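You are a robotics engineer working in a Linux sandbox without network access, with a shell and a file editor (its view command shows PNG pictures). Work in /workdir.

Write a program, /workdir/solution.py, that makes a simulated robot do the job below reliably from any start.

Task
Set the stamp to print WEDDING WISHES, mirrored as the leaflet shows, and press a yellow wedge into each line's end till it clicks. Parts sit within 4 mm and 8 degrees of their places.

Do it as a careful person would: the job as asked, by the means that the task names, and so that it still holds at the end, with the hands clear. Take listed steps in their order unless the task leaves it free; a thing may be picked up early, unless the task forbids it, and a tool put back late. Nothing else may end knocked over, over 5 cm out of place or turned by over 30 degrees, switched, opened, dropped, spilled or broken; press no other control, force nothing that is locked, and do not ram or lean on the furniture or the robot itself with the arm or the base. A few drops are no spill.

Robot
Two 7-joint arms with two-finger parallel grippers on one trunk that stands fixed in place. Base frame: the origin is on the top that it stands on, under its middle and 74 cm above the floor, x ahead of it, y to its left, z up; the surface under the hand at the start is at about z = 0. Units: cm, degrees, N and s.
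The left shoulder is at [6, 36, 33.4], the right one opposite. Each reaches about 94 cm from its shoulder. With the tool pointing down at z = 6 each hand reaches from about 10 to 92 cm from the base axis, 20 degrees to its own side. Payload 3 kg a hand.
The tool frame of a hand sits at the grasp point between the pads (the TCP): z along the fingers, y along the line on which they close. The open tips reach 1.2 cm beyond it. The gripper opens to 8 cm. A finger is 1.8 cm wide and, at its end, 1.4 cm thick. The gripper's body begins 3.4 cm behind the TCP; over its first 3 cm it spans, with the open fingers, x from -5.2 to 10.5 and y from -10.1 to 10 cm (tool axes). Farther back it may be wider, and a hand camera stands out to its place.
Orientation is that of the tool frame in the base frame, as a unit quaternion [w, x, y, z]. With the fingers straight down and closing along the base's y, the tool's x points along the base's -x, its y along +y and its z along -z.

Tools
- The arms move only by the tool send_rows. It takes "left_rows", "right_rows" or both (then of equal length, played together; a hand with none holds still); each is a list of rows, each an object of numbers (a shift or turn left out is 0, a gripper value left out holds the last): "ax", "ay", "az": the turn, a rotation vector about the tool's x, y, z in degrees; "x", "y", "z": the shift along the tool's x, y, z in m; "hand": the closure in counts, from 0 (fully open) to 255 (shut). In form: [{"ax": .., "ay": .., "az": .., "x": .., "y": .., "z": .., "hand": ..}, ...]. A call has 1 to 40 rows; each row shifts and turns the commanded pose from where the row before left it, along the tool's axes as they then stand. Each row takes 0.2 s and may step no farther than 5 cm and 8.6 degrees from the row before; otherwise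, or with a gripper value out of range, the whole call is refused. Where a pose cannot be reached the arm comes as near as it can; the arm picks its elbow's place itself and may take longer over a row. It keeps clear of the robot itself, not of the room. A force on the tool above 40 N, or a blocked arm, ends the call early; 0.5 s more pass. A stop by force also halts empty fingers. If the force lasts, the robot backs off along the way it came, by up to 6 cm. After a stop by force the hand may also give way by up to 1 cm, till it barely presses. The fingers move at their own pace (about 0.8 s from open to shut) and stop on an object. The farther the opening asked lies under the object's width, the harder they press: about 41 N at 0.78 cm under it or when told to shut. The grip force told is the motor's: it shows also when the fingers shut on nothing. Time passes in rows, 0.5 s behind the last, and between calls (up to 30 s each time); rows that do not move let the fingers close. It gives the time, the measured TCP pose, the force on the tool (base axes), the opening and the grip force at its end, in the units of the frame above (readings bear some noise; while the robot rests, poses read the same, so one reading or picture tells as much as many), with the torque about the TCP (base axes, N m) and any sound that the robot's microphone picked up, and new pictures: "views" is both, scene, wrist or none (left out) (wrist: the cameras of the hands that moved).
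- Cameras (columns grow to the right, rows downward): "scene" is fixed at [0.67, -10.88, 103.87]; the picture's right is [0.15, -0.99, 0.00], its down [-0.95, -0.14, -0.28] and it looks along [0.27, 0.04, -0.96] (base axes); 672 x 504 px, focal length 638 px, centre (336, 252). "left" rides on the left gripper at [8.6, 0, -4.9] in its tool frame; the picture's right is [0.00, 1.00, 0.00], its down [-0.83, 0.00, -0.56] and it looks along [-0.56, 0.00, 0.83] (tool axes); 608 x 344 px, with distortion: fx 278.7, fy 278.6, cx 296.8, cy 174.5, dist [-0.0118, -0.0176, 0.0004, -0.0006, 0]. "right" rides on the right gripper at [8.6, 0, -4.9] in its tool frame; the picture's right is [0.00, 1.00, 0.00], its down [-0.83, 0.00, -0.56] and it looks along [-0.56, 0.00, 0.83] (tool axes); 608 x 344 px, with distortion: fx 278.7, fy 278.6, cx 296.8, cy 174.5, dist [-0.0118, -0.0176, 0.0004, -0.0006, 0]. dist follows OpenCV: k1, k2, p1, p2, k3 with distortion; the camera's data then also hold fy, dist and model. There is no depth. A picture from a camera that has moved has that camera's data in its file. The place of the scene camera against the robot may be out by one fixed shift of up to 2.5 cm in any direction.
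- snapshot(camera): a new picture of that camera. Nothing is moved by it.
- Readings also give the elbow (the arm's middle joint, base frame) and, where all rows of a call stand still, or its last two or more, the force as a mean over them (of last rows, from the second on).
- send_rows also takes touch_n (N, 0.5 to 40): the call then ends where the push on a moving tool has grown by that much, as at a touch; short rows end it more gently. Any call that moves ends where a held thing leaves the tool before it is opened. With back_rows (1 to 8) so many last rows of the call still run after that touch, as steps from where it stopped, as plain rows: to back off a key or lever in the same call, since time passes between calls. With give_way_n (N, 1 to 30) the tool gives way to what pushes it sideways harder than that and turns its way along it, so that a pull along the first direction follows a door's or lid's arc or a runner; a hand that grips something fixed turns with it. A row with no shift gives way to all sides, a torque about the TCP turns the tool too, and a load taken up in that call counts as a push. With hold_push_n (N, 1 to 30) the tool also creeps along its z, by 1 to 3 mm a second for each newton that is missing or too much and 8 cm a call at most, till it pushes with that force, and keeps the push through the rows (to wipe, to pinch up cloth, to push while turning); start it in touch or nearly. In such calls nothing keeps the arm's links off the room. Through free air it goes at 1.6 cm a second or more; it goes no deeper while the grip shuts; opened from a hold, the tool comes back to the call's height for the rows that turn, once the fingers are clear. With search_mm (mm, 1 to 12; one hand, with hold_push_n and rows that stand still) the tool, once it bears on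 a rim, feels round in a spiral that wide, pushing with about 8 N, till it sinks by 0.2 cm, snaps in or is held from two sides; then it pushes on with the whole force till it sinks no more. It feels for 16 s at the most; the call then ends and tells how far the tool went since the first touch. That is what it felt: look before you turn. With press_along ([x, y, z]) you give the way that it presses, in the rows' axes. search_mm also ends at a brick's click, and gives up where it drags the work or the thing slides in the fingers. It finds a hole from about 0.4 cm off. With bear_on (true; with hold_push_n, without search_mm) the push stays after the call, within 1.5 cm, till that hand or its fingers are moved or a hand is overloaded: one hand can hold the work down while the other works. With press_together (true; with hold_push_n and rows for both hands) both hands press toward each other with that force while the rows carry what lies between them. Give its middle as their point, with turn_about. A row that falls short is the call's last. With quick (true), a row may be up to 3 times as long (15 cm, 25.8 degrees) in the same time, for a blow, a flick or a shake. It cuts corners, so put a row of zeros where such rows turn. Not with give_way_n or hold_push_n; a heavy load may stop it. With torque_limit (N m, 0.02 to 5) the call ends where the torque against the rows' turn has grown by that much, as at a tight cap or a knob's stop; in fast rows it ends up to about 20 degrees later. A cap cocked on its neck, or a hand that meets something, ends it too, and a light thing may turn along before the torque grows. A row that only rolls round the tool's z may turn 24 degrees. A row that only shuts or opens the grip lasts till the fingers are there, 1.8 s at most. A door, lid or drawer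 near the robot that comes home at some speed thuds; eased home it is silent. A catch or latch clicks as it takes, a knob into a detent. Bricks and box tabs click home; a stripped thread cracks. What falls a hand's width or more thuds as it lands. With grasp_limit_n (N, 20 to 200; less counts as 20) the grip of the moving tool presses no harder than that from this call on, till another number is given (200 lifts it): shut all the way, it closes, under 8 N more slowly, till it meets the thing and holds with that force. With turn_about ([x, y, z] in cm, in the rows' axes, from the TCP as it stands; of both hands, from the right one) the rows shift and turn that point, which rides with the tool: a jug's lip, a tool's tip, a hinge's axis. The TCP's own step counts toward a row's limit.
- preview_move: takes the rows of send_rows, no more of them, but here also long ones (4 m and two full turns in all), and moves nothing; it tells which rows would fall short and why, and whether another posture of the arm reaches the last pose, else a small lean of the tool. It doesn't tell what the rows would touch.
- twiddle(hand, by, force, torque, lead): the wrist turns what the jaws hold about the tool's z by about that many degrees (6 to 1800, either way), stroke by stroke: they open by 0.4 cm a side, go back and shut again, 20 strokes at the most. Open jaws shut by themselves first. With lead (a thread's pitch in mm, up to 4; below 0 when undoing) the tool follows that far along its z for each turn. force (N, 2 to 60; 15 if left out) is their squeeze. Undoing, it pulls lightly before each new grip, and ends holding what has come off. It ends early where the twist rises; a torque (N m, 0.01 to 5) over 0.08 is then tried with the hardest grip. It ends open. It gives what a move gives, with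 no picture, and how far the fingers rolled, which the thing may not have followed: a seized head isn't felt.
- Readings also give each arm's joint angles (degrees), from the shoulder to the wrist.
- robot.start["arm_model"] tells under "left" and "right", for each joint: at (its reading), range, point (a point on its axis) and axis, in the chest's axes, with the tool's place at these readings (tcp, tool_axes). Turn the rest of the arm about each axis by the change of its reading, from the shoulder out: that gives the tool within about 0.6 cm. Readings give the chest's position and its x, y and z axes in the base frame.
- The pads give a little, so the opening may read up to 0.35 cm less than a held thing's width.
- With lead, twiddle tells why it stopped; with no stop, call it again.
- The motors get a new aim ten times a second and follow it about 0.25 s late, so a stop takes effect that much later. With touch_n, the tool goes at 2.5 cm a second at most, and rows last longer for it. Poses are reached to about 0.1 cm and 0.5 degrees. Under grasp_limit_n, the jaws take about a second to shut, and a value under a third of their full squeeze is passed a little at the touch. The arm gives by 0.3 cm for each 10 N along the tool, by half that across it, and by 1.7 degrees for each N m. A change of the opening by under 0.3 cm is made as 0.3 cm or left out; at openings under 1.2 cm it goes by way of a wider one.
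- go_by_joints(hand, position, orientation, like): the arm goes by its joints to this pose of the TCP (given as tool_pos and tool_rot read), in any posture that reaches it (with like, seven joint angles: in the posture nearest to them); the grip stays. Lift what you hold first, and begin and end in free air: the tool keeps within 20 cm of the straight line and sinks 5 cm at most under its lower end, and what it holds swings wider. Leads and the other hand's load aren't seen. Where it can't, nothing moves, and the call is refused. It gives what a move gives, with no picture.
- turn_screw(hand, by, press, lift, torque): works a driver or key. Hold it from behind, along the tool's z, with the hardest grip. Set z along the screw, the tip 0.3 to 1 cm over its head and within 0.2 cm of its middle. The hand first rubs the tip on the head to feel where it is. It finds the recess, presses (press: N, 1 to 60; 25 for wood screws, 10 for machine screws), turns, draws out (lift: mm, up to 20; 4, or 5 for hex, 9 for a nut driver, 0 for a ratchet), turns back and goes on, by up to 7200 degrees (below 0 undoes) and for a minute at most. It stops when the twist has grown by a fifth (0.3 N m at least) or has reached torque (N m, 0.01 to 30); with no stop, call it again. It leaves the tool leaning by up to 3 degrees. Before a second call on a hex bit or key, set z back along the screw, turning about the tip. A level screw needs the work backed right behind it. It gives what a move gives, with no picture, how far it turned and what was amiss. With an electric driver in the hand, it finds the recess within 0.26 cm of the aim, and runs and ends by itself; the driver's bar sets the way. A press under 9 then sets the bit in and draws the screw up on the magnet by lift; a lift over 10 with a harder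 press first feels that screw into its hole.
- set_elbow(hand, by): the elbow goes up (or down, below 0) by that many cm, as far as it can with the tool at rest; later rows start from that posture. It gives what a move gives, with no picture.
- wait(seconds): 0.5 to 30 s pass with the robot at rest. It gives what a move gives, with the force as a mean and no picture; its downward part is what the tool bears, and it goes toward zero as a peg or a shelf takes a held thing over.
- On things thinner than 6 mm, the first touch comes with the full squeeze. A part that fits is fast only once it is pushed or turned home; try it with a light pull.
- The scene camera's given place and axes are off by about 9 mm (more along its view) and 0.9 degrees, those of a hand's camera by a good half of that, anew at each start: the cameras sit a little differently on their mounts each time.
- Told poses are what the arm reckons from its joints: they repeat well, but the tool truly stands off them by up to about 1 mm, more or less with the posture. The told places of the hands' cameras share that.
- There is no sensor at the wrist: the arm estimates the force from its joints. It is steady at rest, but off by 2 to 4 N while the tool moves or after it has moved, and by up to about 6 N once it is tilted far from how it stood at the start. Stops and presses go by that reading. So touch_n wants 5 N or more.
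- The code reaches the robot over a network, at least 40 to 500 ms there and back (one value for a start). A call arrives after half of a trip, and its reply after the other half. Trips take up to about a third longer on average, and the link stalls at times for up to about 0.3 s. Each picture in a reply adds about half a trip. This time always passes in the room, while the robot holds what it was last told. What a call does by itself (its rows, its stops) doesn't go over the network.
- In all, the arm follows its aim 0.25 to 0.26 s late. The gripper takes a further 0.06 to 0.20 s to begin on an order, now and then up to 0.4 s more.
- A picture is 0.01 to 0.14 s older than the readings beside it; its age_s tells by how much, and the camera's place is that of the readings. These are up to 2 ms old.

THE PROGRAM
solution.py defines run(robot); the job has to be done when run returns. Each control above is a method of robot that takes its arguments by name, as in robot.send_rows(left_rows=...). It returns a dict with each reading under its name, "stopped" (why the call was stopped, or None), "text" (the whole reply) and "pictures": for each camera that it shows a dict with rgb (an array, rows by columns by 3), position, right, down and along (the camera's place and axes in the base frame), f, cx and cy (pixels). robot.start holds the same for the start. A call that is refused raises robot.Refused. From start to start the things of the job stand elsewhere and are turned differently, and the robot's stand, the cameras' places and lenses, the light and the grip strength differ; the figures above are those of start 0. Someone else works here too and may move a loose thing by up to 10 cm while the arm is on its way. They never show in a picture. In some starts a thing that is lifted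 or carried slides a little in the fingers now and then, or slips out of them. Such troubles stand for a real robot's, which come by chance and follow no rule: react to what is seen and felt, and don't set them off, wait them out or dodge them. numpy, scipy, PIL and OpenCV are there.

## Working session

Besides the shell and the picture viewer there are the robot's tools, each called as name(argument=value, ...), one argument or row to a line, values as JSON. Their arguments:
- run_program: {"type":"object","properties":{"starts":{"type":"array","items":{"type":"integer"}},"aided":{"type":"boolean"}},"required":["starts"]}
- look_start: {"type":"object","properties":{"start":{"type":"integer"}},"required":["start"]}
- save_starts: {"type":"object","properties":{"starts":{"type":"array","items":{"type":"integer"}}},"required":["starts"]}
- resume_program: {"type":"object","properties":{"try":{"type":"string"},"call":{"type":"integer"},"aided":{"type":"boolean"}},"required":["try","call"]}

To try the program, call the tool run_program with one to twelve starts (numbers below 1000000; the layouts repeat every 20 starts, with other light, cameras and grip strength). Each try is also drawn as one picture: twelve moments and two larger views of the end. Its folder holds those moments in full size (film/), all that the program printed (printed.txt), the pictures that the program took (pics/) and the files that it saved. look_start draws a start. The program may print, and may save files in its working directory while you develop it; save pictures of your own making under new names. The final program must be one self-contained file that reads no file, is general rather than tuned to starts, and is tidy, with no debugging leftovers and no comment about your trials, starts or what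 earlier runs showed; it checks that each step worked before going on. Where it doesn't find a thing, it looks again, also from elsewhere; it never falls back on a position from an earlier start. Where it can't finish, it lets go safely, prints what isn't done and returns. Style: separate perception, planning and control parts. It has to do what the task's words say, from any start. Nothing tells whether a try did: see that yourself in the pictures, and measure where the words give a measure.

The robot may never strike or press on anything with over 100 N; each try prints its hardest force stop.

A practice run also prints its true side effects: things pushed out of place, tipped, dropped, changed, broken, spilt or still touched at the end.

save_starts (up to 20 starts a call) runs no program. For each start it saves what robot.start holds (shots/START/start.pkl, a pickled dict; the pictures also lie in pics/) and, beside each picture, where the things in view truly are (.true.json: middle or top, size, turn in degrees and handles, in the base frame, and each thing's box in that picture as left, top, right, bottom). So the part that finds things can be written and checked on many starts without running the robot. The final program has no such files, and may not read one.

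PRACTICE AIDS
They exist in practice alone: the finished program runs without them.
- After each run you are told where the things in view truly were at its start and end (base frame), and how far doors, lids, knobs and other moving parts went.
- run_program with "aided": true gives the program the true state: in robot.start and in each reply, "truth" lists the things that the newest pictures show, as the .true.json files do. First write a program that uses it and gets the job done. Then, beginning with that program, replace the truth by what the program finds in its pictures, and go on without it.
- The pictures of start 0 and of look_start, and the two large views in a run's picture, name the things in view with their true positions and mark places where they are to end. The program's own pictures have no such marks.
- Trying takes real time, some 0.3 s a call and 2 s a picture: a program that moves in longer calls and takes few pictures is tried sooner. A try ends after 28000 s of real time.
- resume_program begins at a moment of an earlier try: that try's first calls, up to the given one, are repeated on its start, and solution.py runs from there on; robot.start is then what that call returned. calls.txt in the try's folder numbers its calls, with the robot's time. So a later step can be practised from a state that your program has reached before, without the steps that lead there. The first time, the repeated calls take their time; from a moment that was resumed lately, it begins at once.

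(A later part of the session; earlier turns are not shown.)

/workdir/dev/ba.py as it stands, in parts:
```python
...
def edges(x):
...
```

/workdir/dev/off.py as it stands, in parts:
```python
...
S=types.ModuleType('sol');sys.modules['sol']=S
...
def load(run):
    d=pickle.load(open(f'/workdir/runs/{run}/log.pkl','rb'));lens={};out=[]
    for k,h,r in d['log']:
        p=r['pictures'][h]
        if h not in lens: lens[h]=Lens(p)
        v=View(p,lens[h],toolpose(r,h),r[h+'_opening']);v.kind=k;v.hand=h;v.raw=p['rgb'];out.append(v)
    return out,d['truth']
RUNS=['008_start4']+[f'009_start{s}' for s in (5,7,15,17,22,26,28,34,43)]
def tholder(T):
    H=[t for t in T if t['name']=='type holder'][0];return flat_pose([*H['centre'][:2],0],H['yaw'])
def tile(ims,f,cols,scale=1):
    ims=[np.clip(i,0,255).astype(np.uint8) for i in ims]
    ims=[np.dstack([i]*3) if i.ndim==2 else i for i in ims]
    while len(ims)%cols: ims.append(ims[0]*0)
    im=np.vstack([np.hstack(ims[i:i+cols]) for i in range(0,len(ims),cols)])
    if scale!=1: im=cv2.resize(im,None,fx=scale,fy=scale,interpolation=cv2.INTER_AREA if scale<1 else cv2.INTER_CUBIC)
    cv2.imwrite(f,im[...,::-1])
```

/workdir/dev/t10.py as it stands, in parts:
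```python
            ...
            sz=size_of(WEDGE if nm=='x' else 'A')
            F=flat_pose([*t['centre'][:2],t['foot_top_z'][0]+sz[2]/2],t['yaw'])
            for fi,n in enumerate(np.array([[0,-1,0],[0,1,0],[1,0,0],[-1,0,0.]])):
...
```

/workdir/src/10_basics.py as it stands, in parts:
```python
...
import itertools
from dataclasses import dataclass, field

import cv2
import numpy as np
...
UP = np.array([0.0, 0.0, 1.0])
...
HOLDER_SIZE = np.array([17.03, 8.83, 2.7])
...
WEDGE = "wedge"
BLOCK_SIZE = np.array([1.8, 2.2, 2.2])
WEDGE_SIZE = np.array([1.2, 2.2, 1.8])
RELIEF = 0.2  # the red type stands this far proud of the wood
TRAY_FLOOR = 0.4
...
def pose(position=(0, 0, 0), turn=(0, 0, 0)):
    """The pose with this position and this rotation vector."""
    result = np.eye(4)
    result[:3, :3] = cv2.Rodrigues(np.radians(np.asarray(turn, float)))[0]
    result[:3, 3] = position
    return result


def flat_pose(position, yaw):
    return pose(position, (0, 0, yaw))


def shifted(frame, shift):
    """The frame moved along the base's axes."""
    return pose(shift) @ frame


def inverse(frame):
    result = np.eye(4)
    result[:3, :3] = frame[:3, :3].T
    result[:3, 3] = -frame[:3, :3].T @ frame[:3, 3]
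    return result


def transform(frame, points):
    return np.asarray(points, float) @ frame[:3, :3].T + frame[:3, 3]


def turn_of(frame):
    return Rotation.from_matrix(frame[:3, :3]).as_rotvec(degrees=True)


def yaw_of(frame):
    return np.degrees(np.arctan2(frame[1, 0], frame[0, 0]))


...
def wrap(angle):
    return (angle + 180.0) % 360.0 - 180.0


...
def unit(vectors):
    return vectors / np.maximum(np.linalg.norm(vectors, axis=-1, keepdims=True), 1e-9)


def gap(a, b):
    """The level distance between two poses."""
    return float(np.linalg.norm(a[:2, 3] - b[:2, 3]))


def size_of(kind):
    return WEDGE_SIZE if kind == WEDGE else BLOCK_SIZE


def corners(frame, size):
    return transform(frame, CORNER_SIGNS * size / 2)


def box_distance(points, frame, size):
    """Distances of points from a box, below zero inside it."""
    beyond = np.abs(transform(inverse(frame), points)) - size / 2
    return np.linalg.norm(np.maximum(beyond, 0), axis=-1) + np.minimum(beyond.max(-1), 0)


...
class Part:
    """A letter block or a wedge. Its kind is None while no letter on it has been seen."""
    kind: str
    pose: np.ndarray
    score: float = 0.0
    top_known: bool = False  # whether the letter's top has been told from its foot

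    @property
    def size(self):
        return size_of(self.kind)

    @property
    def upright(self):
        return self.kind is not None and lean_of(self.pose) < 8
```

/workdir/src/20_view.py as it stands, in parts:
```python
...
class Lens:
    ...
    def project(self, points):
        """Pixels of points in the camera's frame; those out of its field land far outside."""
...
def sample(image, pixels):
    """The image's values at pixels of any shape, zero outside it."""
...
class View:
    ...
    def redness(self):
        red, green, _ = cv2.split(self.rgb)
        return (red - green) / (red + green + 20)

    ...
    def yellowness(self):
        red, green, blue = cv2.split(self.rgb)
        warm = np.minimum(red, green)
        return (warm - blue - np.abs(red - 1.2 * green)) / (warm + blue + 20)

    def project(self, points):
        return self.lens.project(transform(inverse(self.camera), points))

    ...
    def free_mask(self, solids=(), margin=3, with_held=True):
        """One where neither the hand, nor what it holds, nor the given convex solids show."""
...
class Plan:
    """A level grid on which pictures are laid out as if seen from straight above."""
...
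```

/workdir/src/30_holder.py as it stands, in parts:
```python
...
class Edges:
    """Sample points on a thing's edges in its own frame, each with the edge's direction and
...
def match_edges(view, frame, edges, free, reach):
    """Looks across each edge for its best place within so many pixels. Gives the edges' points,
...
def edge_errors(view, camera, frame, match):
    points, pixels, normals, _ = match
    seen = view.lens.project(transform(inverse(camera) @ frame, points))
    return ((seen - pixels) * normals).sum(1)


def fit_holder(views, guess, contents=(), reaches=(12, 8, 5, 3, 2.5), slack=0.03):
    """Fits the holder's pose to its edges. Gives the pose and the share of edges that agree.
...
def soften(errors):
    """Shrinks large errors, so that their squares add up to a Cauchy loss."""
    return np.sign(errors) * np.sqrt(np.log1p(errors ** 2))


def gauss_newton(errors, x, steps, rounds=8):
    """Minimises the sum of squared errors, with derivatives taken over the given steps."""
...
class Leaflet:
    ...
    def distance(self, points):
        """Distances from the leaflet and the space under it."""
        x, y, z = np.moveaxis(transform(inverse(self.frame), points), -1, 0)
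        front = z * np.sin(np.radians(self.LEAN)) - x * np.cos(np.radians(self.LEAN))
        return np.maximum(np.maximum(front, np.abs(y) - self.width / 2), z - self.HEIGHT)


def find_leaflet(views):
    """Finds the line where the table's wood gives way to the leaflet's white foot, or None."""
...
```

View /workdir/tmp/g.png

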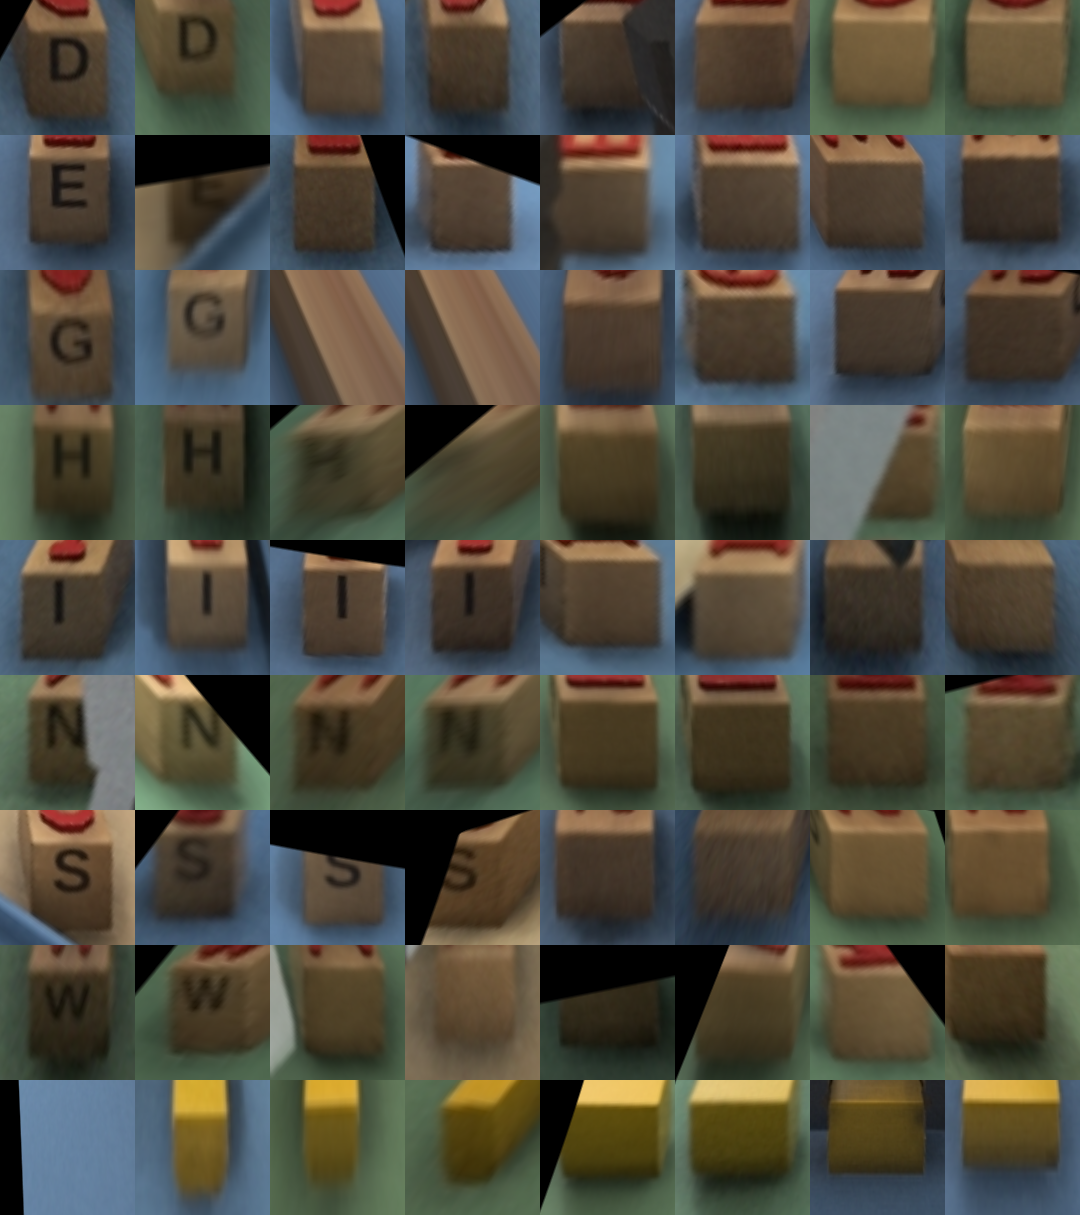

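```bash
cd /workdir && sed -i '/top_known/d' src/10_basics.py && cat > src/35_font.py <<'E'
# ---- Letter blocks and wedges, by drawing them and comparing the drawing with the picture ----

# The strokes of the mirrored type as seen from above, in the part frame.
STROKE_WIDTH = 0.29
STROKES = {
    "D": [[(0.5, -0.78), (0.5, 0.78), (0.0, 0.76), (-0.35, 0.5), (-0.5, 0.0), (-0.35, -0.5), (0.0, -0.76), (0.5, -0.78)]],
    "E": [[(-0.5, 0.78), (0.5, 0.78), (0.5, -0.78), (-0.5, -0.78)], [(0.5, 0.0), (-0.3, 0.0)]],
    "G": [[(-0.4, 0.55), (-0.15, 0.78), (0.15, 0.75), (0.42, 0.45), (0.5, 0.0), (0.42, -0.45), (0.15, -0.75), (-0.15, -0.76), (-0.45, -0.5), (-0.5, -0.08), (-0.05, -0.08)]],
    "H": [[(-0.5, 0.78), (-0.5, -0.78)], [(0.5, 0.78), (0.5, -0.78)], [(-0.5, 0.0), (0.5, 0.0)]],
    "I": [[(0.0, 0.78), (0.0, -0.78)], [(-0.25, 0.78), (0.25, 0.78)], [(-0.25, -0.78), (0.25, -0.78)]],
    "N": [[(0.5, -0.78), (0.5, 0.78), (-0.5, -0.78), (-0.5, 0.78)]],
    "S": [[(-0.45, 0.55), (-0.15, 0.78), (0.2, 0.76), (0.47, 0.45), (0.3, 0.14), (-0.3, -0.14), (-0.47, -0.45), (-0.2, -0.76), (0.15, -0.78), (0.45, -0.55)]],
    "W": [[(-0.55, 0.78), (-0.28, -0.78), (0.0, 0.25), (0.28, -0.78), (0.55, 0.78)]],
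}
E
cat > src/40_parts.py <<'E'
REVERSIBLE = ("H", "I", "N", "S", WEDGE)  # these are the same after half a turn
GLYPH_SCALE, GLYPH_REACH = 40, 2.5


def glyph_distances(strokes):
    """A map of the distance from the type's outline, below zero on the type."""
    grid = Plan((-GLYPH_REACH,) * 2, (GLYPH_REACH,) * 2, 0, GLYPH_SCALE).points[..., :2]
    nearest = np.full(grid.shape[:2], np.inf)
    for stroke in map(np.array, strokes):
        for start, run in zip(stroke, np.diff(stroke, axis=0)):
            share = np.clip((grid - start) @ run / (run @ run), 0, 1)
            nearest = np.minimum(nearest, np.linalg.norm(grid - start - share[..., None] * run, axis=-1))
    return (nearest - STROKE_WIDTH / 2).astype(np.float32)


GLYPHS = {letter: glyph_distances(strokes) for letter, strokes in STROKES.items()}
WEDGE_OUTLINE = np.array([(x * (0.6 - narrowing), y * 1.1, z) for x in (-1, 1) for y in (-1, 1)
                          for z, narrowing in ((0.9, 0), (-0.4, 0), (-0.9, 0.1))])


def glyph_at(letter, places):
    pixels = ((np.clip(places, -2.4, 2.4) + GLYPH_REACH) * GLYPH_SCALE).astype(np.float32)
    return cv2.remap(GLYPHS[letter], pixels[..., 0], pixels[..., 1], cv2.INTER_LINEAR)


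def standardise(values, weights):
    values = (values - np.sum(values * weights ** 2) / np.sum(weights ** 2)) * weights
    return values.ravel() / (np.linalg.norm(values) + 1e-6)


class Patch:
    """The piece of a view round a part's coloured area: the red type, or the whole wedge."""

    def __init__(self, view, kind, frame, solids=(), held=False):
        self.view, self.kind, self.to_camera = view, kind, inverse(view.camera)
        wedge = kind == WEDGE
        area = (corners(frame, WEDGE_SIZE + 0.7) if wedge
                else corners(frame @ pose((0, 0, 1.0)), np.array([1.8, 2.2, RELIEF])))
        facing = unit(view.eye - area.mean(0)) @ frame[:3, 2]
        self.scale = view.lens.focal[0] / np.linalg.norm(view.eye - area.mean(0))
        outline = np.clip(view.project(area), -3000, 3000).round().astype(np.int32)
        region = cv2.fillConvexPoly(np.zeros(view.rgb.shape[:2], np.uint8), cv2.convexHull(outline), 1)
        weights = region * view.free_mask(solids, 1 if held else 3, not held)
        whole = max(cv2.contourArea(cv2.convexHull(outline)), 40)
        self.usable = weights.sum() > (0.3 if held else 0.7) * whole and (wedge or facing > 0.2)
        if self.usable:
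            left, top, width, height = cv2.boundingRect(cv2.dilate(region, np.ones((7, 7), np.uint8)))
            self.window = np.s_[top:top + height, left:left + width]
            self.weights, self.rays = weights[self.window], view.lens.rays[self.window]
            self.colour = (np.clip(view.yellowness[self.window], 0.12, 0.42) if wedge
                           else np.maximum(view.redness[self.window], 0.08))
            self.wanted = standardise(self.colour, self.weights)

    def draw(self, frame):
        """How much of each pixel the colour covers with the part at this pose."""
        local = self.to_camera @ frame
        if self.kind == WEDGE:
            outline = transform(local, WEDGE_OUTLINE)
            outline = (outline[:, :2] / outline[:, 2:]).astype(np.float32)
            outline = cv2.convexHull(outline)[:, 0]
            inward = unit(np.roll(outline, -1, 0) - outline) @ [[0, 1], [-1, 0]]
            depth = (self.rays[..., :2] @ inward.T - (outline * inward).sum(1)).min(-1)
            depth *= self.view.lens.focal[0]
        else:
            eye, rays = inverse(local)[:3, 3], self.rays @ local[:3, :3]
            slopes = rays[..., :2] / np.minimum(rays[..., 2:], -1e-3)
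            levels = BLOCK_SIZE[2] / 2 - RELIEF * np.array([0, 0.45, 0.9])
            depth = -self.scale * np.min([glyph_at(self.kind, eye[:2] + slopes * (level - eye[2]))
                                          for level in levels], 0)
        return cv2.GaussianBlur(np.clip(0.5 + depth / 1.5, 0, 1), (0, 0), 1.0)

    def errors(self, frame):
        return standardise(self.draw(frame), self.weights) - self.wanted

    def score(self, frame):
        """The correlation with the picture; zero where the colours are not those of a part."""
        cover = self.draw(frame)
        on, off = (cover > 0.6) & (self.weights > 0), (cover < 0.2) & (self.weights > 0)
        if min(on.sum(), off.sum()) < 8 or self.colour[on].mean() - self.colour[off].mean() < 0.09:
            return 0.0
        _, green, blue = self.view.rgb[self.window][off].mean(0)
        if self.kind != WEDGE and green - blue < 0.045 * (green + blue):
            return 0.0
        return float(standardise(cover, self.weights) @ self.wanted)


def fit_part(views, kind, guess, spread, solids=(), held=False, axes=None):
    """Fits a part's pose. Spread tells how far it may be off in each of three shifts and three
    turns along the given axes (those of the base if none). Gives a Part with its score."""
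    spread = np.asarray(spread, float)
    free = np.flatnonzero(spread)
    pivot = pose(guess[:3, 3], turn_of(axes) if axes is not None else (0, 0, 0))
    local = inverse(pivot) @ guess

    def moved(x):
        full = np.zeros(6)
        full[free] = x
        return pivot @ pose(full[:3], full[3:]) @ local

    x, patches = np.zeros(len(free)), []
    for _ in range(2):
        patches = [Patch(view, kind, moved(x), solids, held) for view in views]
        patches = [patch for patch in patches if patch.usable]
        if not patches:
            return Part(kind, guess, 0.0)
        x = gauss_newton(
            lambda x: np.concatenate([30 * patch.errors(moved(x)) for patch in patches] + [x / spread[free]]),
            x, np.array([0.03, 0.03, 0.03, 1.0, 1.0, 1.0])[free])
    return Part(kind, moved(x), float(np.mean([patch.score(moved(x)) for patch in patches])))


def turned_glyphs():
    """Every letter at every tenth degree, as rows to correlate a 2.6 cm wide patch with."""
    grid = Plan((-1.3, -1.3), (1.31, 1.31), 0, 10).points
    disc = (np.linalg.norm(grid, axis=-1) < 1.25).astype(float)
    names = [(letter, yaw) for letter in GLYPHS
             for yaw in range(0, 180 if letter in REVERSIBLE else 360, 10)]
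    drawn = [glyph_at(letter, transform(flat_pose((0, 0, 0), -yaw), grid)[..., :2]) for letter, yaw in names]
    rows = [standardise(cv2.GaussianBlur(np.clip(0.5 - 10 * d, 0, 1), (0, 0), 1.0), disc) for d in drawn]
    return grid, disc, names, np.array(rows)


GLYPH_GRID, GLYPH_DISC, GLYPH_NAMES, GLYPH_ROWS = turned_glyphs()


def guess_letters(view, face, reach=0.3):
    """The likeliest letters on a face (a frame at the type's level), as (score, letter, pose)."""
    shifts = Plan((-reach, -reach), (reach + 0.01, reach + 0.01), 0, 10).points.reshape(-1, 3)
    pixels = view.project(transform(face, GLYPH_GRID + shifts[:, None, None]))
    patches = sample(np.maximum(view.redness, 0.12), pixels)
    scores = np.array([standardise(patch, GLYPH_DISC) for patch in patches]) @ GLYPH_ROWS.T
    guesses = {}
    for k in np.argsort(scores.max(0)):
        letter, yaw = GLYPH_NAMES[k]
        middle = shifts[scores[:, k].argmax()] - UP * (BLOCK_SIZE[2] - RELIEF) / 2
        guesses[letter] = (scores[:, k].max(), letter, face @ flat_pose(middle, yaw))
    return sorted(guesses.values(), key=lambda guess: -guess[0])


def colour_spots(view, excess, height, least, low, high):
    """Points at the given height round which the view shows a part-sized spot of a colour."""
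    plan = Plan(low, high, height, 5)
    image, seen = plan.draw(view, excess)
    image = image * seen
    near = cv2.GaussianBlur(image, (0, 0), 0.8 * plan.scale)
    peaks = (near == cv2.dilate(near, np.ones((9, 9), np.uint8))) & (near > least)
    peaks &= np.linalg.norm(plan.points - view.eye, axis=-1) < 1.6 * (view.eye[2] - height) + 2
    return plan.points[peaks]


def upright_letters(view, height, low, high, solids=()):
    """The letter blocks that stand with their tops near the given height within a rectangle."""
    found = []
    for spot in colour_spots(view, np.clip(view.redness - 0.22, 0, 0.3), height, 0.008, low, high):
        guesses = guess_letters(view, pose(spot))
        fits = [fit_part([view], letter, frame, (1, 1, 0.3, 0, 0, 20), solids)
                for score, letter, frame in guesses[:2] if score > max(0.6, guesses[0][0] - 0.12)]
        found += sorted(fits, key=lambda part: part.score)[-1:]
    return [part for part in found if part.score > 0.8]


def upright_wedges(view, height, low, high, solids=()):
    """The wedges that stand with their middles near the given height within a rectangle."""
    found = []
    for spot in colour_spots(view, np.clip(view.yellowness - 0.28, 0, 0.15), height, 0.02, low, high):
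        patch = Patch(view, WEDGE, pose(spot), solids)
        if patch.usable:
            score, yaw = max((patch.score(flat_pose(spot, yaw)), yaw) for yaw in range(0, 180, 15))
            if score > 0.55:
                found.append(fit_part([view], WEDGE, flat_pose(spot, yaw), (1, 1, 0.3, 0, 0, 30), solids))
    return [part for part in found if part.score > 0.85]


def find_upright_parts(views, floor, low, high, allowed, solids=()):
    """The upright parts in a rectangle, each fitted to all the views that agree on it."""
    sightings = []
    for view in views:
        parts = (upright_letters(view, floor + 2.35, low, high, solids)
                 + upright_wedges(view, floor + 1.2, low, high, solids))
        sightings += [(part, view) for part in parts if allowed(part)]
    found = []
    while sightings:
        first = max(sightings, key=lambda sighting: sighting[0].score)[0]
        group = [(part, view) for part, view in sightings if gap(part.pose, first.pose) < 1.2]
        sightings = [(part, view) for part, view in sightings if gap(part.pose, first.pose) >= 1.2]
        found.append(fit_part([view for _, view in group], first.kind, first.pose,
                              (1, 1, 0.5, 0, 0, 20), solids))
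    return [part for part in found if part.score > 0.8]


E
python3 - <<'E'
s=open('/workdir/src/20_view.py').read()
s=s.replace("    @property\n    def redness","    @cached_property\n    def redness").replace("    @property\n    def yellowness","    @cached_property\n    def yellowness")
open('/workdir/src/20_view.py','w').write(s)
s=open('/workdir/src/10_basics.py').read()
s=s.replace("from dataclasses import dataclass, field\n","from dataclasses import dataclass, field\nfrom functools import cached_property\n")
open('/workdir/src/10_basics.py','w').write(s)
E
cd dev && cat > t11.py <<'E'
from off import *
cal=pickle.load(open('/workdir/tmp/cal.pkl','rb'))
def kind(t): return WEDGE if 'wedge' in t['name'] else t['name'][7].upper()
for run in RUNS:
    V,T=load(run)
    for v in V: v.lens.correction=cal[run,v.hand]
    sv=[v for v in V if v.kind=='survey'];t0=time.time()
    lf=find_leaflet(sv);H=tholder(T)
    ok=lambda p: lf.distance(p.pose[:3,3]*[1,1,0])>0.5 and box_distance(p.pose[:3,3],H,HOLDER_SIZE*[1,1,9])>0
    P=find_upright_parts(sv,0,(8,-70),(60,70),ok)
    out=[];E=[]
    for t in T:
        if not(t['name'].startswith('letter') or 'wedge' in t['name']): continue
        m=[p for p in P if np.linalg.norm(p.pose[:2,3]-t['centre'][:2])<1.2]
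        if not m: out.append(('MISS',kind(t),t['centre']));continue
        p=m[0];P.remove(p);dy=wrap(yaw_of(p.pose)-t['yaw'])
        if p.kind in REVERSIBLE: dy=wrap(2*dy)/2
        if p.kind!=kind(t) or abs(dy)>6: out.append(('BAD',kind(t),p.kind,round(dy),round(p.score,2)))
        else: E.append([*(p.pose[:3,3]-t['centre']),dy,p.score])
    E=np.array(E)
    print(run,round(time.time()-t0,1),'mean',E.mean(0).round(2),'sd',E.std(0).round(2),'min',E[:,4].min().round(2),out,[('FALSE',p.kind,p.pose[:3,3].round(1),round(p.score,2)) for p in P])
E
python3 t11.py
```

```text
008_start4 2.5 mean [-0.01 -0.01  0.02  0.16  0.92] sd [0.12 0.25 0.1  2.01 0.04] min 0.84 [('MISS', 'W', [29.0, -39.5, 1.5]), ('MISS', 'D', [36.0, -46.5, 1.5]), ('MISS', 'D', [37.9, 21.8, 1.5]), ('MISS', 'W', [51.3, -41.2, 1.1]), ('MISS', 'S', [29.0, -46.5, 1.5]), ('MISS', 'H', [36.0, -39.5, 1.5])] [('FALSE', 'E', array([31.8, 13.3, -0.2]), 0.98), ('FALSE', 'wedge', array([44.5, 10.6, -0.7]), 0.88), ('FALSE', 'W', array([39. , 56.3,  0.5]), 0.85)]
009_start5 1.9 mean [-0.06 -0.03 -0.01 -0.45  0.95] sd [0.06 0.14 0.47 1.25 0.02] min 0.91 [('MISS', 'G', [43.0, 33.5, 1.5]), ('MISS', 'E', [31.0, 29.9, 1.5])] [('FALSE', 'H', array([ 35.9, -24.6,   1.7]), 0.92), ('FALSE', 'N', array([ 36.8, -15. ,  -1.1]), 0.97), ('FALSE', 'wedge', array([ 29.1, -14.3,  -2.1]), 0.98), ('FALSE', 'wedge', array([45.4, 27.7, -3.1]), 0.95), ('FALSE', 'wedge', array([42.9, 25.4, -0.5]), 0.87)]
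009_start7 2.1 mean [-0.05 -0.04  0.12 -0.55  0.91] sd [0.09 0.04 0.1  1.36 0.04] min 0.84 [('MISS', 'D', [35.3, -38.3, 1.5]), ('MISS', 'I', [19.6, 38.8, 0.9]), ('MISS', 'W', [51.2, -32.1, 1.1]), ('MISS', 'S', [28.3, -38.1, 1.5]), ('MISS', 'H', [35.5, -31.3, 1.5])] [('FALSE', 'wedge', array([ 29.2, -22.6,  -1.1]), 0.98), ('FALSE', 'W', array([37. , 65. , -0.6]), 0.87), ('FALSE', 'W', array([38.7, 67. , -0.8]), 0.81), ('FALSE', 'W', array([40.7, 65.2, -0.4]), 0.82), ('FALSE', 'W', array([35.9, 50.8, -0.5]), 0.81), ('FALSE', 'W', array([34.2, 55.1,  1.2]), 0.85), ('FALSE', 'W', array([41.1, 61.6, -1. ]), 0.84), ('FALSE', 'W', array([38.4, 52.3, -0.9]), 0.82), ('FALSE', 'W', array([42.6, 56.4, -1.7]), 0.85), ('FALSE', 'W', array([33.7, 59.7, -2.2]), 0.85), ('FALSE', 'W', array([37.1, 54.8, -0.3]), 0.85), ('FALSE', 'W', array([40.5, 54.5, -2.2]), 0.83), ('FALSE', 'W', array([31.5, 66.5, -1.2]), 0.85), ('FALSE', 'W', array([34.8, 57.8,  1.4]), 0.81)]
009_start15 2.1 mean [-0.01  0.05  0.01 -1.05  0.95] sd [0.09 0.06 0.19 1.61 0.02] min 0.88 [('MISS', 'H', [35.4, -35.7, 1.5]), ('MISS', 'E', [32.3, 38.4, 1.1])] [('FALSE', 'W', array([34.9, 61.9,  1.4]), 0.84)]
009_start17 2.3 mean [-0.04 -0.06  0.03 -0.67  0.96] sd [0.03 0.03 0.04 1.85 0.03] min 0.87 [('MISS', 'N', [35.4, -32.2, 1.5]), ('MISS', 'H', [35.6, -39.2, 1.5])] [('FALSE', 'wedge', array([ 28.6, -31.2,  -1.7]), 0.98), ('FALSE', 'W', array([38.8, 62.1, -1.1]), 0.85), ('FALSE', 'W', array([34.9, 61.8,  1.2]), 0.84), ('FALSE', 'W', array([31.2, 56.6,  1.4]), 0.83)]
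009_start22 2.0 mean [ 0.14 -0.01  0.03 -0.35  0.95] sd [0.06 0.06 0.08 1.55 0.01] min 0.93 [('MISS', 'G', [41.4, 33.3, 1.5]), ('MISS', 'wedge', [41.4, 26.3, 1.3])] [('FALSE', 'wedge', array([ 29.7, -16.9,   1.1]), 0.87)]
009_start26 1.8 mean [-0.01  0.04  0.07 -0.54  0.95] sd [0.09 0.15 0.29 1.97 0.03] min 0.88 [('MISS', 'H', [35.1, -19.1, 1.5]), ('MISS', 'E', [31.4, 36.7, 1.5]), ('BAD', 'wedge', 'wedge', 9, 0.87)] [('FALSE', 'wedge', array([ 27.4, -12.8,   1.4]), 0.91)]
009_start28 2.6 mean [ 0.04 -0.    0.04 -0.59  0.96] sd [0.05 0.05 0.09 1.26 0.01] min 0.94 [('MISS', 'G', [41.7, 14.8, 1.5]), ('MISS', 'wedge', [40.6, 7.8, 1.3])] [('FALSE', 'wedge', array([ 27.7, -31.5,  -0.9]), 0.97), ('FALSE', 'wedge', array([40.8, 11.6, -2.4]), 0.96), ('FALSE', 'wedge', array([42.8, 11.9, -2.7]), 0.94), ('FALSE', 'W', array([38.8, 57.4, -1.6]), 0.86), ('FALSE', 'W', array([43.9, 52.6, -1.9]), 0.83), ('FALSE', 'W', array([35. , 56.3,  1.3]), 0.82), ('FALSE', 'W', array([35.5, 60.6, -2.6]), 0.84)]
009_start34 1.9 mean [-0.11  0.04  0.06 -0.01  0.94] sd [0.06 0.06 0.18 1.31 0.03] min 0.87 [] [('FALSE', 'W', array([38.8, 71.4, -0.1]), 0.86), ('FALSE', 'W', array([31.3, 66.4,  1.6]), 0.85)]
009_start43 1.9 mean [-0.07 -0.07  0.08 -0.85  0.95] sd [0.08 0.06 0.06 1.87 0.03] min 0.87 [('MISS', 'E', [24.5, 33.2, 1.5]), ('MISS', 'E', [21.8, 27.0, 1.1])] [('FALSE', 'wedge', array([ 27.5, -17.4,   1.2]), 0.88), ('FALSE', 'N', array([ 34.1, -15.3,  -0.6]), 0.97), ('FALSE', 'W', array([38.7, 71.4, -0.2]), 0.87)]
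```

```bash
cd /workdir/dev && cat > t12.py <<'E'
from off import *
import copy
cal=pickle.load(open('/workdir/tmp/cal.pkl','rb'))
def kind(t): return WEDGE if 'wedge' in t['name'] else t['name'][7].upper()
D={}
for run in RUNS:
    V,T=load(run)
    for v in V: v.lens.correction=cal[run,v.hand]
    fl={h:fit_holder([v for v in V if v.kind=='calib' and v.hand==h],tholder(T),slack=.3)[0][2,3] for h in('left','right')}
    for t in T:
        if not(t['name'].startswith('letter')) or t.get('tilt',0)>5: continue
        for v in V:
            if v.kind not in('close','calib','pre'): continue
            F=flat_pose([*t['centre'][:2],t['foot_top_z'][0]+1.1+fl[v.hand]],t['yaw']);d=v.eye-F[:3,3]
            if np.linalg.norm(d)>19 or d[2]/np.linalg.norm(d)<.6: continue
            p=fit_part([v],kind(t),F,(1,1,0,0,0,20))
            if p.score>.85: D.setdefault(kind(t),[]).append([v,p.pose,F])
def par(L):
    st=STROKES[L];pts=sorted({p for s in st for p in s});return pts,[[pts.index(p) for p in s] for s in st]
def setg(L,idx,x,w):
    S.STROKE_WIDTH=w;P=x.reshape(-1,2);S.GLYPHS[L]=glyph_distances([P[i] for i in idx])
res={}
for L in STROKES:
    d=D[L][:30];pts,idx=par(L);x0=np.r_[np.ravel(pts),0.29];x=x0.copy()
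    for it in range(3):
        ps=[Patch(v,L,F) for v,F,_ in d]
        def err(x):
            setg(L,idx,x[:-1],x[-1]);return np.concatenate([p.errors(e[1]) for p,e in zip(ps,d) if p.usable]+[(x-x0)*.3])
        x=gauss_newton(err,x,np.full(len(x),.01),5);err(x)
        sc=[]
        for e in d:
            p=fit_part([e[0]],L,e[1],(1,1,0,0,0,20));e[1]=p.pose;sc.append(p.score)
    P=x[:-1].reshape(-1,2)
    off=np.array([(inverse(e[2])@e[1])[:2,3] for e in d]).mean(0);dy=np.mean([yaw_of(inverse(e[2])@e[1]) for e in d])
    print(L,len(d),'score',np.mean(sc).round(3),'w',x[-1].round(3),'off',off.round(3),round(dy,1),[[tuple(np.round(P[j],2).tolist()) for j in i] for i in idx])
    res[L]=(idx,x,d)
for rel in (.12,.16,.2,.24,.28):
    S.RELIEF=rel;sc=[]
    for L,(idx,x,d) in res.items():
        setg(L,idx,x[:-1],x[-1])
        sc+=[fit_part([e[0]],L,e[1],(1,1,0,0,0,20)).score for e in d[:12]]
    print(rel,np.mean(sc))
E
time python3 t12.py
```

```text
D 30 score 0.99 w 0.27 off [-0.075  0.04 ] 0.0 [[(0.52, -0.75), (0.52, 0.76), (-0.02, 0.75), (-0.36, 0.55), (-0.49, 0.01), (-0.36, -0.55), (-0.02, -0.76), (0.52, -0.75)]]
E 20 score 0.991 w 0.273 off [0.007 0.005] 0.5 [[(-0.41, 0.76), (0.49, 0.75), (0.48, -0.76), (-0.41, -0.76)], [(0.5, -0.0), (-0.27, 0.0)]]
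G 17 score 0.991 w 0.278 off [ 0.037 -0.004] -1.6 [[(-0.47, 0.58), (-0.21, 0.76), (0.14, 0.76), (0.42, 0.55), (0.55, 0.05), (0.46, -0.49), (0.19, -0.74), (-0.17, -0.76), (-0.5, -0.58), (-0.51, -0.09), (-0.09, -0.07)]]
H 28 score 0.992 w 0.257 off [0.016 0.021] 0.2 [[(-0.49, 0.73), (-0.49, -0.75)], [(0.5, 0.73), (0.49, -0.74)], [(-0.49, 0.0), (0.5, 0.01)]]
I 28 score 0.994 w 0.265 off [-0.006 -0.038] 0.2 [[(0.0, 0.76), (-0.0, -0.76)], [(-0.24, 0.76), (0.25, 0.76)], [(-0.24, -0.76), (0.24, -0.76)]]
N 11 score 0.991 w 0.29 off [0.025 0.047] 0.1 [[(0.5, -0.74), (0.49, 0.73), (-0.48, -0.72), (-0.49, 0.71)]]
S 27 score 0.99 w 0.271 off [ 0.03  -0.012] -3.2 [[(-0.48, 0.55), (-0.23, 0.75), (0.18, 0.76), (0.45, 0.54), (0.4, 0.19), (-0.37, -0.18), (-0.46, -0.51), (-0.19, -0.76), (0.24, -0.75), (0.49, -0.56)]]
W 29 score 0.988 w 0.297 off [0.037 0.044] 0.4 [[(-0.56, 0.71), (-0.3, -0.73), (0.01, 0.31), (0.31, -0.74), (0.57, 0.7)]]
0.12 0.9890917058077596
0.16 0.990166552015193
0.2 0.9901172003225974
0.24 0.9683252430499837
0.28 0.9562257338051424
real	0m26.430s
user	0m39.148s
sys	0m0.419s
```

```bash
cd /workdir && python3 - <<'E'
s=open('src/35_font.py').read()
s=s[:s.index('STROKE_WIDTH')]+'''STROKE_WIDTH = 0.275
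STROKES = {
    "D": [[(0.5, -0.75), (0.5, 0.75), (-0.03, 0.75), (-0.37, 0.55), (-0.5, 0.0), (-0.37, -0.55),
           (-0.03, -0.75), (0.5, -0.75)]],
    "E": [[(-0.45, 0.75), (0.45, 0.75), (0.45, -0.75), (-0.45, -0.75)], [(0.45, 0.0), (-0.31, 0.0)]],
    "G": [[(-0.47, 0.58), (-0.21, 0.76), (0.14, 0.76), (0.42, 0.55), (0.55, 0.05), (0.46, -0.49),
           (0.19, -0.74), (-0.17, -0.76), (-0.5, -0.58), (-0.51, -0.09), (-0.09, -0.07)]],
    "H": [[(-0.49, 0.75), (-0.49, -0.75)], [(0.49, 0.75), (0.49, -0.75)], [(-0.49, 0.0), (0.49, 0.0)]],
    "I": [[(0.0, 0.75), (0.0, -0.75)], [(-0.24, 0.75), (0.24, 0.75)], [(-0.24, -0.75), (0.24, -0.75)]],
    "N": [[(0.49, -0.74), (0.49, 0.74), (-0.49, -0.74), (-0.49, 0.74)]],
    "S": [[(-0.45, 0.58), (-0.19, 0.76), (0.23, 0.75), (0.48, 0.5), (0.39, 0.16), (-0.39, -0.16),
           (-0.48, -0.5), (-0.23, -0.75), (0.19, -0.76), (0.45, -0.58)]],
    "W": [[(-0.57, 0.73), (-0.3, -0.73), (0.0, 0.32), (0.3, -0.73), (0.57, 0.73)]],
}
'''
open('src/35_font.py','w').write(s)
s=open('src/10_basics.py').read()
s=s.replace("RELIEF = 0.2 ","RELIEF = 0.18 ")
open('src/10_basics.py','w').write(s)
E
cat > src/45_boxes.py <<'E'
# ---- Parts that don't show their type, by their edges ----

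def box_edges(size, eye):
    """The edges of a box that show from an eye point in its own frame."""
    rows, axes = [], np.eye(3)
    for axis, first, second in itertools.product(range(3), (-1, 1), (-1, 1)):
        a, b = first * axes[(axis + 1) % 3], second * axes[(axis + 2) % 3]
        middle = (a + b) * size / 2
        facing = np.sort([unit(eye - middle) @ a, unit(eye - middle) @ b])
        if facing[1] > 0.2 and not -0.03 < facing[0] < 0.2:
            across = np.cross(axes[axis], unit(eye - middle))
            for t in np.linspace(-0.32, 0.32, 4) * size[axis]:
                rows.append((*(middle + t * axes[axis]), *axes[axis], *across))
    rows = np.array(rows).reshape(-1, 9)
    return Edges(rows[:, :3], rows[:, 3:6], rows[:, 6:], np.zeros(len(rows), bool))


def fit_box(views, guess, size, spread, reaches=(4, 3, 2), solids=()):
    """Fits a box to its edges. Gives its pose and the share of its edges that agree."""
    spread = np.asarray(spread, float)
    free = np.flatnonzero(spread)
    masks = [view.free_mask(solids) for view in views]

    def moved(x):
        full = np.zeros(6)
        full[free] = x
        return pose(guess[:3, 3] + full[:3], full[3:]) @ shifted(guess, -guess[:3, 3])

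    x = np.zeros(len(free))
    for reach in reaches:
        frame = moved(x)
        matches = [match_edges(view, frame, box_edges(size, transform(inverse(frame), view.eye)), mask, reach)
                   for view, mask in zip(views, masks)]
        if sum(len(match[0]) for match in matches) < 8:
            return guess, 0.0

        def errors(x):
            return np.concatenate([edge_errors(view, view.camera, moved(x), match)
                                   for view, match in zip(views, matches)])

        x = gauss_newton(lambda x: np.r_[soften(errors(x) / 0.6), x / spread[free]], x, np.full(len(x), 0.01))
    return moved(x), np.sum(np.abs(errors(x)) < 0.8) / sum(match[3] for match in matches)


E
cd dev && cat > t13.py <<'E'
from off import *
cal=pickle.load(open('/workdir/tmp/cal.pkl','rb'))
def kind(t): return WEDGE if 'wedge' in t['name'] else t['name'][7].upper()
D={}
for run in RUNS:
    V,T=load(run)
    for v in V: v.lens.correction=cal[run,v.hand]
    fl={h:fit_holder([v for v in V if v.kind=='calib' and v.hand==h],tholder(T),slack=.3)[0][2,3] for h in('left','right')}
    for t in T:
        if t['name']=='type holder' or t.get('tilt',0)>5 or not(t['name'].startswith('letter') or 'wedge' in t['name']): continue
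        k=kind(t)
        for v in V:
            if v.kind not in('close','calib','pre'): continue
            F=flat_pose([*t['centre'][:2],t['foot_top_z'][0]+size_of(k)[2]/2+fl[v.hand]],t['yaw']);d=v.eye-F[:3,3]
            if np.linalg.norm(d)>19 or d[2]/np.linalg.norm(d)<.6: continue
            p=fit_part([v],k,F,(1,1,0,0,0,20))
            if p.score<.85: continue
            pz=fit_part([v],k,p.pose,(1,1,2,0,0,20))
            r=0 if k==WEDGE else RELIEF
            B,sh=fit_box([v],p.pose@pose((0,0,-r/2)),size_of(k)-[0,0,r],(1,1,0,0,0,20),(2.5,2,2))
            X=inverse(B)@p.pose
            if sh>.5: D.setdefault(k,[]).append([*X[:2,3],yaw_of(X),sh,p.score,pz.pose[2,3]-F[2,3]])
for k,d in D.items():
    d=np.array(d);print(k,len(d),np.median(d,0).round(3),d.std(0).round(3))
E
time python3 t13.py
```

```text
W 29 [ 0.009  0.001 -0.094  0.806  0.985  0.147] [0.018 0.032 0.568 0.133 0.004 0.129]
E 18 [ 0.017 -0.008  0.293  0.85   0.991  0.083] [0.027 0.022 0.608 0.138 0.003 0.068]
D 28 [-0.033  0.009 -0.114  0.917  0.99   0.051] [0.016 0.029 0.663 0.144 0.003 0.057]
I 24 [0.01  0.011 0.13  0.9   0.995 0.07 ] [0.029 0.026 0.593 0.125 0.002 0.07 ]
N 11 [0.011 0.04  0.285 1.    0.989 0.   ] [0.017 0.016 0.588 0.102 0.003 0.061]
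G 17 [-0.003  0.028 -1.147  0.9    0.992 -0.012] [0.023 0.024 0.672 0.14  0.003 0.058]
S 26 [ 0.019  0.013 -0.363  0.8    0.99   0.   ] [0.019 0.025 0.85  0.102 0.002 0.038]
H 28 [ 0.01   0.037 -0.493  0.8    0.991 -0.019] [0.016 0.02  0.493 0.075 0.003 0.076]
wedge 27 [ 0.006  0.025  0.082  0.821  0.95  -0.64 ] [0.028 0.082 1.713 0.084 0.04  0.621]
real	0m6.611s
user	0m6.876s
sys	0m0.200s
```

```bash
cd /workdir && python3 - <<'E'
import numpy as np
a=np.radians(-1.15);R=np.array([[np.cos(a),-np.sin(a)],[np.sin(a),np.cos(a)]])
g=np.array([(-0.47, 0.58), (-0.21, 0.76), (0.14, 0.76), (0.42, 0.55), (0.55, 0.05), (0.46, -0.49),(0.19, -0.74), (-0.17, -0.76), (-0.5, -0.58), (-0.51, -0.09), (-0.09, -0.07)])@R.T+[-.01,.01]
print([tuple(p) for p in g.round(2).tolist()])
s=open('src/35_font.py').read()
s=s[:s.index('    "D"')]+'''    "D": [[(0.46, -0.75), (0.46, 0.75), (-0.07, 0.75), (-0.41, 0.55), (-0.54, 0.0), (-0.41, -0.55),
           (-0.07, -0.75), (0.46, -0.75)]],
    "E": [[(-0.45, 0.75), (0.46, 0.75), (0.46, -0.75), (-0.45, -0.75)], [(0.46, 0.0), (-0.3, 0.0)]],
    "G": [[(-0.47, 0.6), (-0.2, 0.77), (0.15, 0.77), (0.42, 0.55), (0.54, 0.05), (0.44, -0.49),
           (0.17, -0.74), (-0.2, -0.75), (-0.52, -0.56), (-0.52, -0.07), (-0.1, -0.06)]],
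'''+s[s.index('    "H"'):]
s=s.replace('[(-0.57, 0.73), (-0.3, -0.73), (0.0, 0.32), (0.3, -0.73), (0.57, 0.73)]','[(-0.58, 0.74), (-0.3, -0.74), (0.0, 0.32), (0.3, -0.74), (0.58, 0.74)]')
open('src/35_font.py','w').write(s)

s=open('src/40_parts.py').read()
old=s[s.index("def fit_part("):s.index("def turned_glyphs")]
new='''class Freedom:
    """The ways in which a pose may differ from a guess: spread tells how far, for three shifts
    and three turns along the axes of a frame (the base's if none); zero holds that one fixed."""

    def __init__(self, guess, spread, axes=None):
        self.free = np.flatnonzero(spread)
        self.spread = np.asarray(spread, float)[self.free]
        self.steps = np.array([0.03, 0.03, 0.03, 1.0, 1.0, 1.0])[self.free]
        self.pivot = pose(guess[:3, 3], (0, 0, 0) if axes is None else turn_of(axes))
        self.local = inverse(self.pivot) @ guess
        self.start = np.zeros(len(self.free))

    def __call__(self, x):
        full = np.zeros(6)
        full[self.free] = x
        return self.pivot @ pose(full[:3], full[3:]) @ self.local

    def solve(self, errors, x):
        """The values at which the errors of the pose, and its difference, are least."""
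        return gauss_newton(lambda x: np.r_[errors(self(x)), x / self.spread], x, self.steps)


def fit_part(views, kind, guess, spread, solids=(), held=False, axes=None):
    """Fits a part's pose to the views. Gives a Part with its score."""
    freedom = Freedom(guess, spread, axes)
    x, patches = freedom.start, []
    for _ in range(2):
        patches = [Patch(view, kind, freedom(x), solids, held) for view in views]
        patches = [patch for patch in patches if patch.usable]
        if not patches:
            return Part(kind, guess, 0.0)
        x = freedom.solve(lambda frame: np.concatenate([20 * p.errors(frame) for p in patches]), x)
    return Part(kind, freedom(x), float(np.mean([patch.score(freedom(x)) for patch in patches])))


'''
s=s.replace(old,new)
s=s.replace("(1, 1, 0.3, 0, 0, 20), solids)","(1, 1, 0, 0, 0, 20), solids)").replace("(1, 1, 0.3, 0, 0, 30), solids)","(1, 1, 0, 0, 0, 30), solids)")
s=s.replace("if part.score > 0.8]\n\n\ndef upright_w","if part.score > 0.87]\n\n\ndef upright_w")
s=s.replace("floor + 2.35","floor + 2.31").replace("floor + 1.2,","floor + 1.15,")
s=s.replace("(1, 1, 0.5, 0, 0, 20), solids))\n    return [part for part in found if part.score > 0.8]","(1, 1, 0.3 * (len(group) > 1), 0, 0, 20), solids))\n    return [part for part in found if part.score > 0.85]")
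open('src/40_parts.py','w').write(s)
E
cd dev && python3 t11.py
```

```text
[(-0.47, 0.6), (-0.2, 0.77), (0.15, 0.77), (0.42, 0.55), (0.54, 0.05), (0.44, -0.49), (0.17, -0.73), (-0.2, -0.75), (-0.52, -0.56), (-0.52, -0.07), (-0.1, -0.06)]
008_start4 2.0 mean [ 0.03 -0.1   0.03  0.46  0.93] sd [0.03 0.03 0.04 0.84 0.04] min 0.86 [('MISS', 'W', [29.0, -39.5, 1.5]), ('MISS', 'E', [32.0, 11.1, 1.5]), ('MISS', 'D', [36.0, -46.5, 1.5]), ('MISS', 'G', [43.0, 18.5, 1.5]), ('MISS', 'W', [51.3, -41.2, 1.1]), ('MISS', 'S', [29.0, -46.5, 1.5]), ('MISS', 'H', [36.0, -39.5, 1.5]), ('MISS', 'wedge', [43.0, 11.5, 1.3])] []
009_start5 1.6 mean [-0.08 -0.06  0.08  0.14  0.96] sd [0.05 0.05 0.11 0.81 0.03] min 0.85 [] []
009_start7 1.7 mean [-0.06 -0.03  0.08  0.1   0.93] sd [0.08 0.03 0.06 0.47 0.03] min 0.89 [('MISS', 'W', [28.5, -31.1, 1.5]), ('MISS', 'D', [35.3, -38.3, 1.5]), ('MISS', 'I', [19.6, 38.8, 0.9]), ('MISS', 'N', [35.7, -24.3, 1.5]), ('MISS', 'W', [51.2, -32.1, 1.1]), ('MISS', 'S', [28.3, -38.1, 1.5])] [('FALSE', 'W', array([36.4, 63.6,  1.3]), 0.88)]
009_start15 1.8 mean [-0.04  0.03  0.05  0.05  0.96] sd [0.04 0.04 0.07 0.48 0.03] min 0.86 [('MISS', 'G', [43.0, 23.5, 1.5])] []
009_start17 1.8 mean [-0.05 -0.06  0.03  0.09  0.97] sd [0.03 0.03 0.04 0.77 0.02] min 0.89 [] []
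009_start22 1.5 mean [ 0.15 -0.01  0.02  0.25  0.96] sd [0.05 0.05 0.08 0.69 0.02] min 0.91 [('MISS', 'wedge', [41.4, 26.3, 1.3])] []
009_start26 1.4 mean [ 0.01 -0.02  0.16 -0.08  0.96] sd [0.06 0.04 0.08 1.21 0.02] min 0.89 [('BAD', 'wedge', 'wedge', 9, 0.87)] []
009_start28 2.1 mean [ 0.05 -0.01  0.03 -0.15  0.97] sd [0.05 0.05 0.09 0.44 0.01] min 0.94 [('BAD', 'wedge', 'wedge', 6, 0.88)] [('FALSE', 'S', array([31.3, 51.5,  1.3]), 0.89), ('FALSE', 'S', array([43.9, 46.8,  1.3]), 0.88)]
009_start34 1.5 mean [-0.11  0.03  0.06  0.5   0.95] sd [0.05 0.06 0.17 0.57 0.03] min 0.87 [] []
009_start43 1.6 mean [-0.07 -0.06  0.06  0.1   0.96] sd [0.07 0.06 0.06 1.28 0.03] min 0.87 [] []
```

```bash
cd /workdir/dev && cat > t14.py <<'E'
from off import *
cal=pickle.load(open('/workdir/tmp/cal.pkl','rb'))
def kind(t): return WEDGE if 'wedge' in t['name'] else t['name'][7].upper()
ims=[]
for run,idx in (('008_start4',(1,2,3,7,10,14)),('009_start7',(1,3,8)),('009_start22',(14,))):
    V,T=load(run)
    for v in V: v.lens.correction=cal[run,v.hand]
    for i in idx:
        t=T[i];k=kind(t);F=flat_pose(t['centre'],t['yaw']);n=0
        for v in V:
            if v.kind!='survey' or np.linalg.norm(v.eye-F[:3,3])>38: continue
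            p=fit_part([v],k,F,(1,1,0,0,0,20));pa=Patch(v,k,p.pose)
            if not pa.usable: continue
            c=pa.draw(p.pose);on,off=(c>.6)&(pa.weights>0),(c<.2)&(pa.weights>0)
            print(run,k,round(p.score,2),round(standardise(c,pa.weights)@pa.wanted,2),on.sum(),off.sum(),pa.colour[on].mean().round(2),pa.colour[off].mean().round(2),v.rgb[pa.window][off].mean(0).round(),(p.pose[:2,3]-F[:2,3]).round(2))
            u=v.project(F[:3,3]).round().astype(int)
            ims.append(cv2.resize(cv2.getRectSubPix(v.raw,(48,48),tuple(map(float,u))),None,fx=3,fy=3))
tile(ims,'/workdir/tmp/g.png',9)
E
python3 t14.py
```

```text
008_start4 W 0.98 0.98 113 219 0.4 0.11 [140. 114.  82.] [-0.05 -0.24]
008_start4 W 0.98 0.98 115 214 0.37 0.11 [147. 119.  87.] [-0.05 -0.02]
008_start4 W 0.98 0.98 142 202 0.42 0.1 [143. 120.  85.] [0.31 0.03]
008_start4 W 0.98 0.98 135 206 0.43 0.1 [147. 126.  89.] [ 0.31 -0.21]
008_start4 E 0.99 0.99 113 245 0.37 0.1 [145. 120. 104.] [ 0.01 -0.12]
008_start4 E 0.99 0.99 112 260 0.41 0.12 [129. 103.  86.] [-0.03 -0.07]
008_start4 D 0.98 0.98 102 218 0.37 0.12 [138. 108.  77.] [ 0.08 -0.15]
008_start4 D 0.99 0.99 110 235 0.35 0.1 [148. 124.  92.] [0.05 0.09]
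008_start4 G 0.0 0.98 121 212 0.37 0.1 [127. 111. 104.] [-0.09 -0.13]
008_start4 G 0.99 0.99 114 196 0.37 0.11 [149. 121. 104.] [ 0.06 -0.16]
008_start4 G 0.99 0.99 99 257 0.39 0.12 [105.  83.  71.] [ 0.01 -0.13]
008_start4 S 0.98 0.98 102 239 0.38 0.11 [135. 110.  78.] [ 0.05 -0.26]
008_start4 S 0.98 0.98 81 253 0.36 0.12 [141. 112.  81.] [ 0.04 -0.02]
008_start4 wedge 0.85 0.85 349 335 0.32 0.12 [ 92. 108. 124.] [ 0.48 -0.32]
008_start4 wedge 0.86 0.86 336 414 0.22 0.12 [65. 81. 97.] [-0.01 -0.14]
009_start7 W 0.98 0.98 134 236 0.35 0.09 [125. 110.  83.] [0.15 0.11]
009_start7 W 0.99 0.99 136 234 0.37 0.1 [132. 114.  85.] [ 0.25 -0.1 ]
009_start7 W 0.98 0.98 136 210 0.41 0.11 [123. 100.  71.] [-0.05 -0.19]
009_start7 W 0.98 0.98 134 235 0.39 0.11 [118.  99.  70.] [-0.14 -0.04]
009_start7 D 0.99 0.99 110 239 0.35 0.11 [124. 102.  76.] [ 0.09 -0.  ]
009_start7 D 0.99 0.99 109 229 0.33 0.1 [132. 111.  84.] [ 0.18 -0.19]
009_start7 D 0.98 0.98 128 202 0.37 0.1 [126. 107.  76.] [-0.08 -0.36]
009_start7 D 0.99 0.99 125 231 0.37 0.1 [117. 100.  71.] [-0.19 -0.19]
009_start22 wedge 0.78 0.78 396 476 0.25 0.12 [103. 137. 166.] [0.1  0.09]
009_start22 wedge 0.8 0.8 353 417 0.26 0.12 [114. 149. 178.] [0.27 0.02]
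009_start22 wedge 0.0 0.85 287 347 0.21 0.12 [102. 133. 160.] [0.15 0.01]
```

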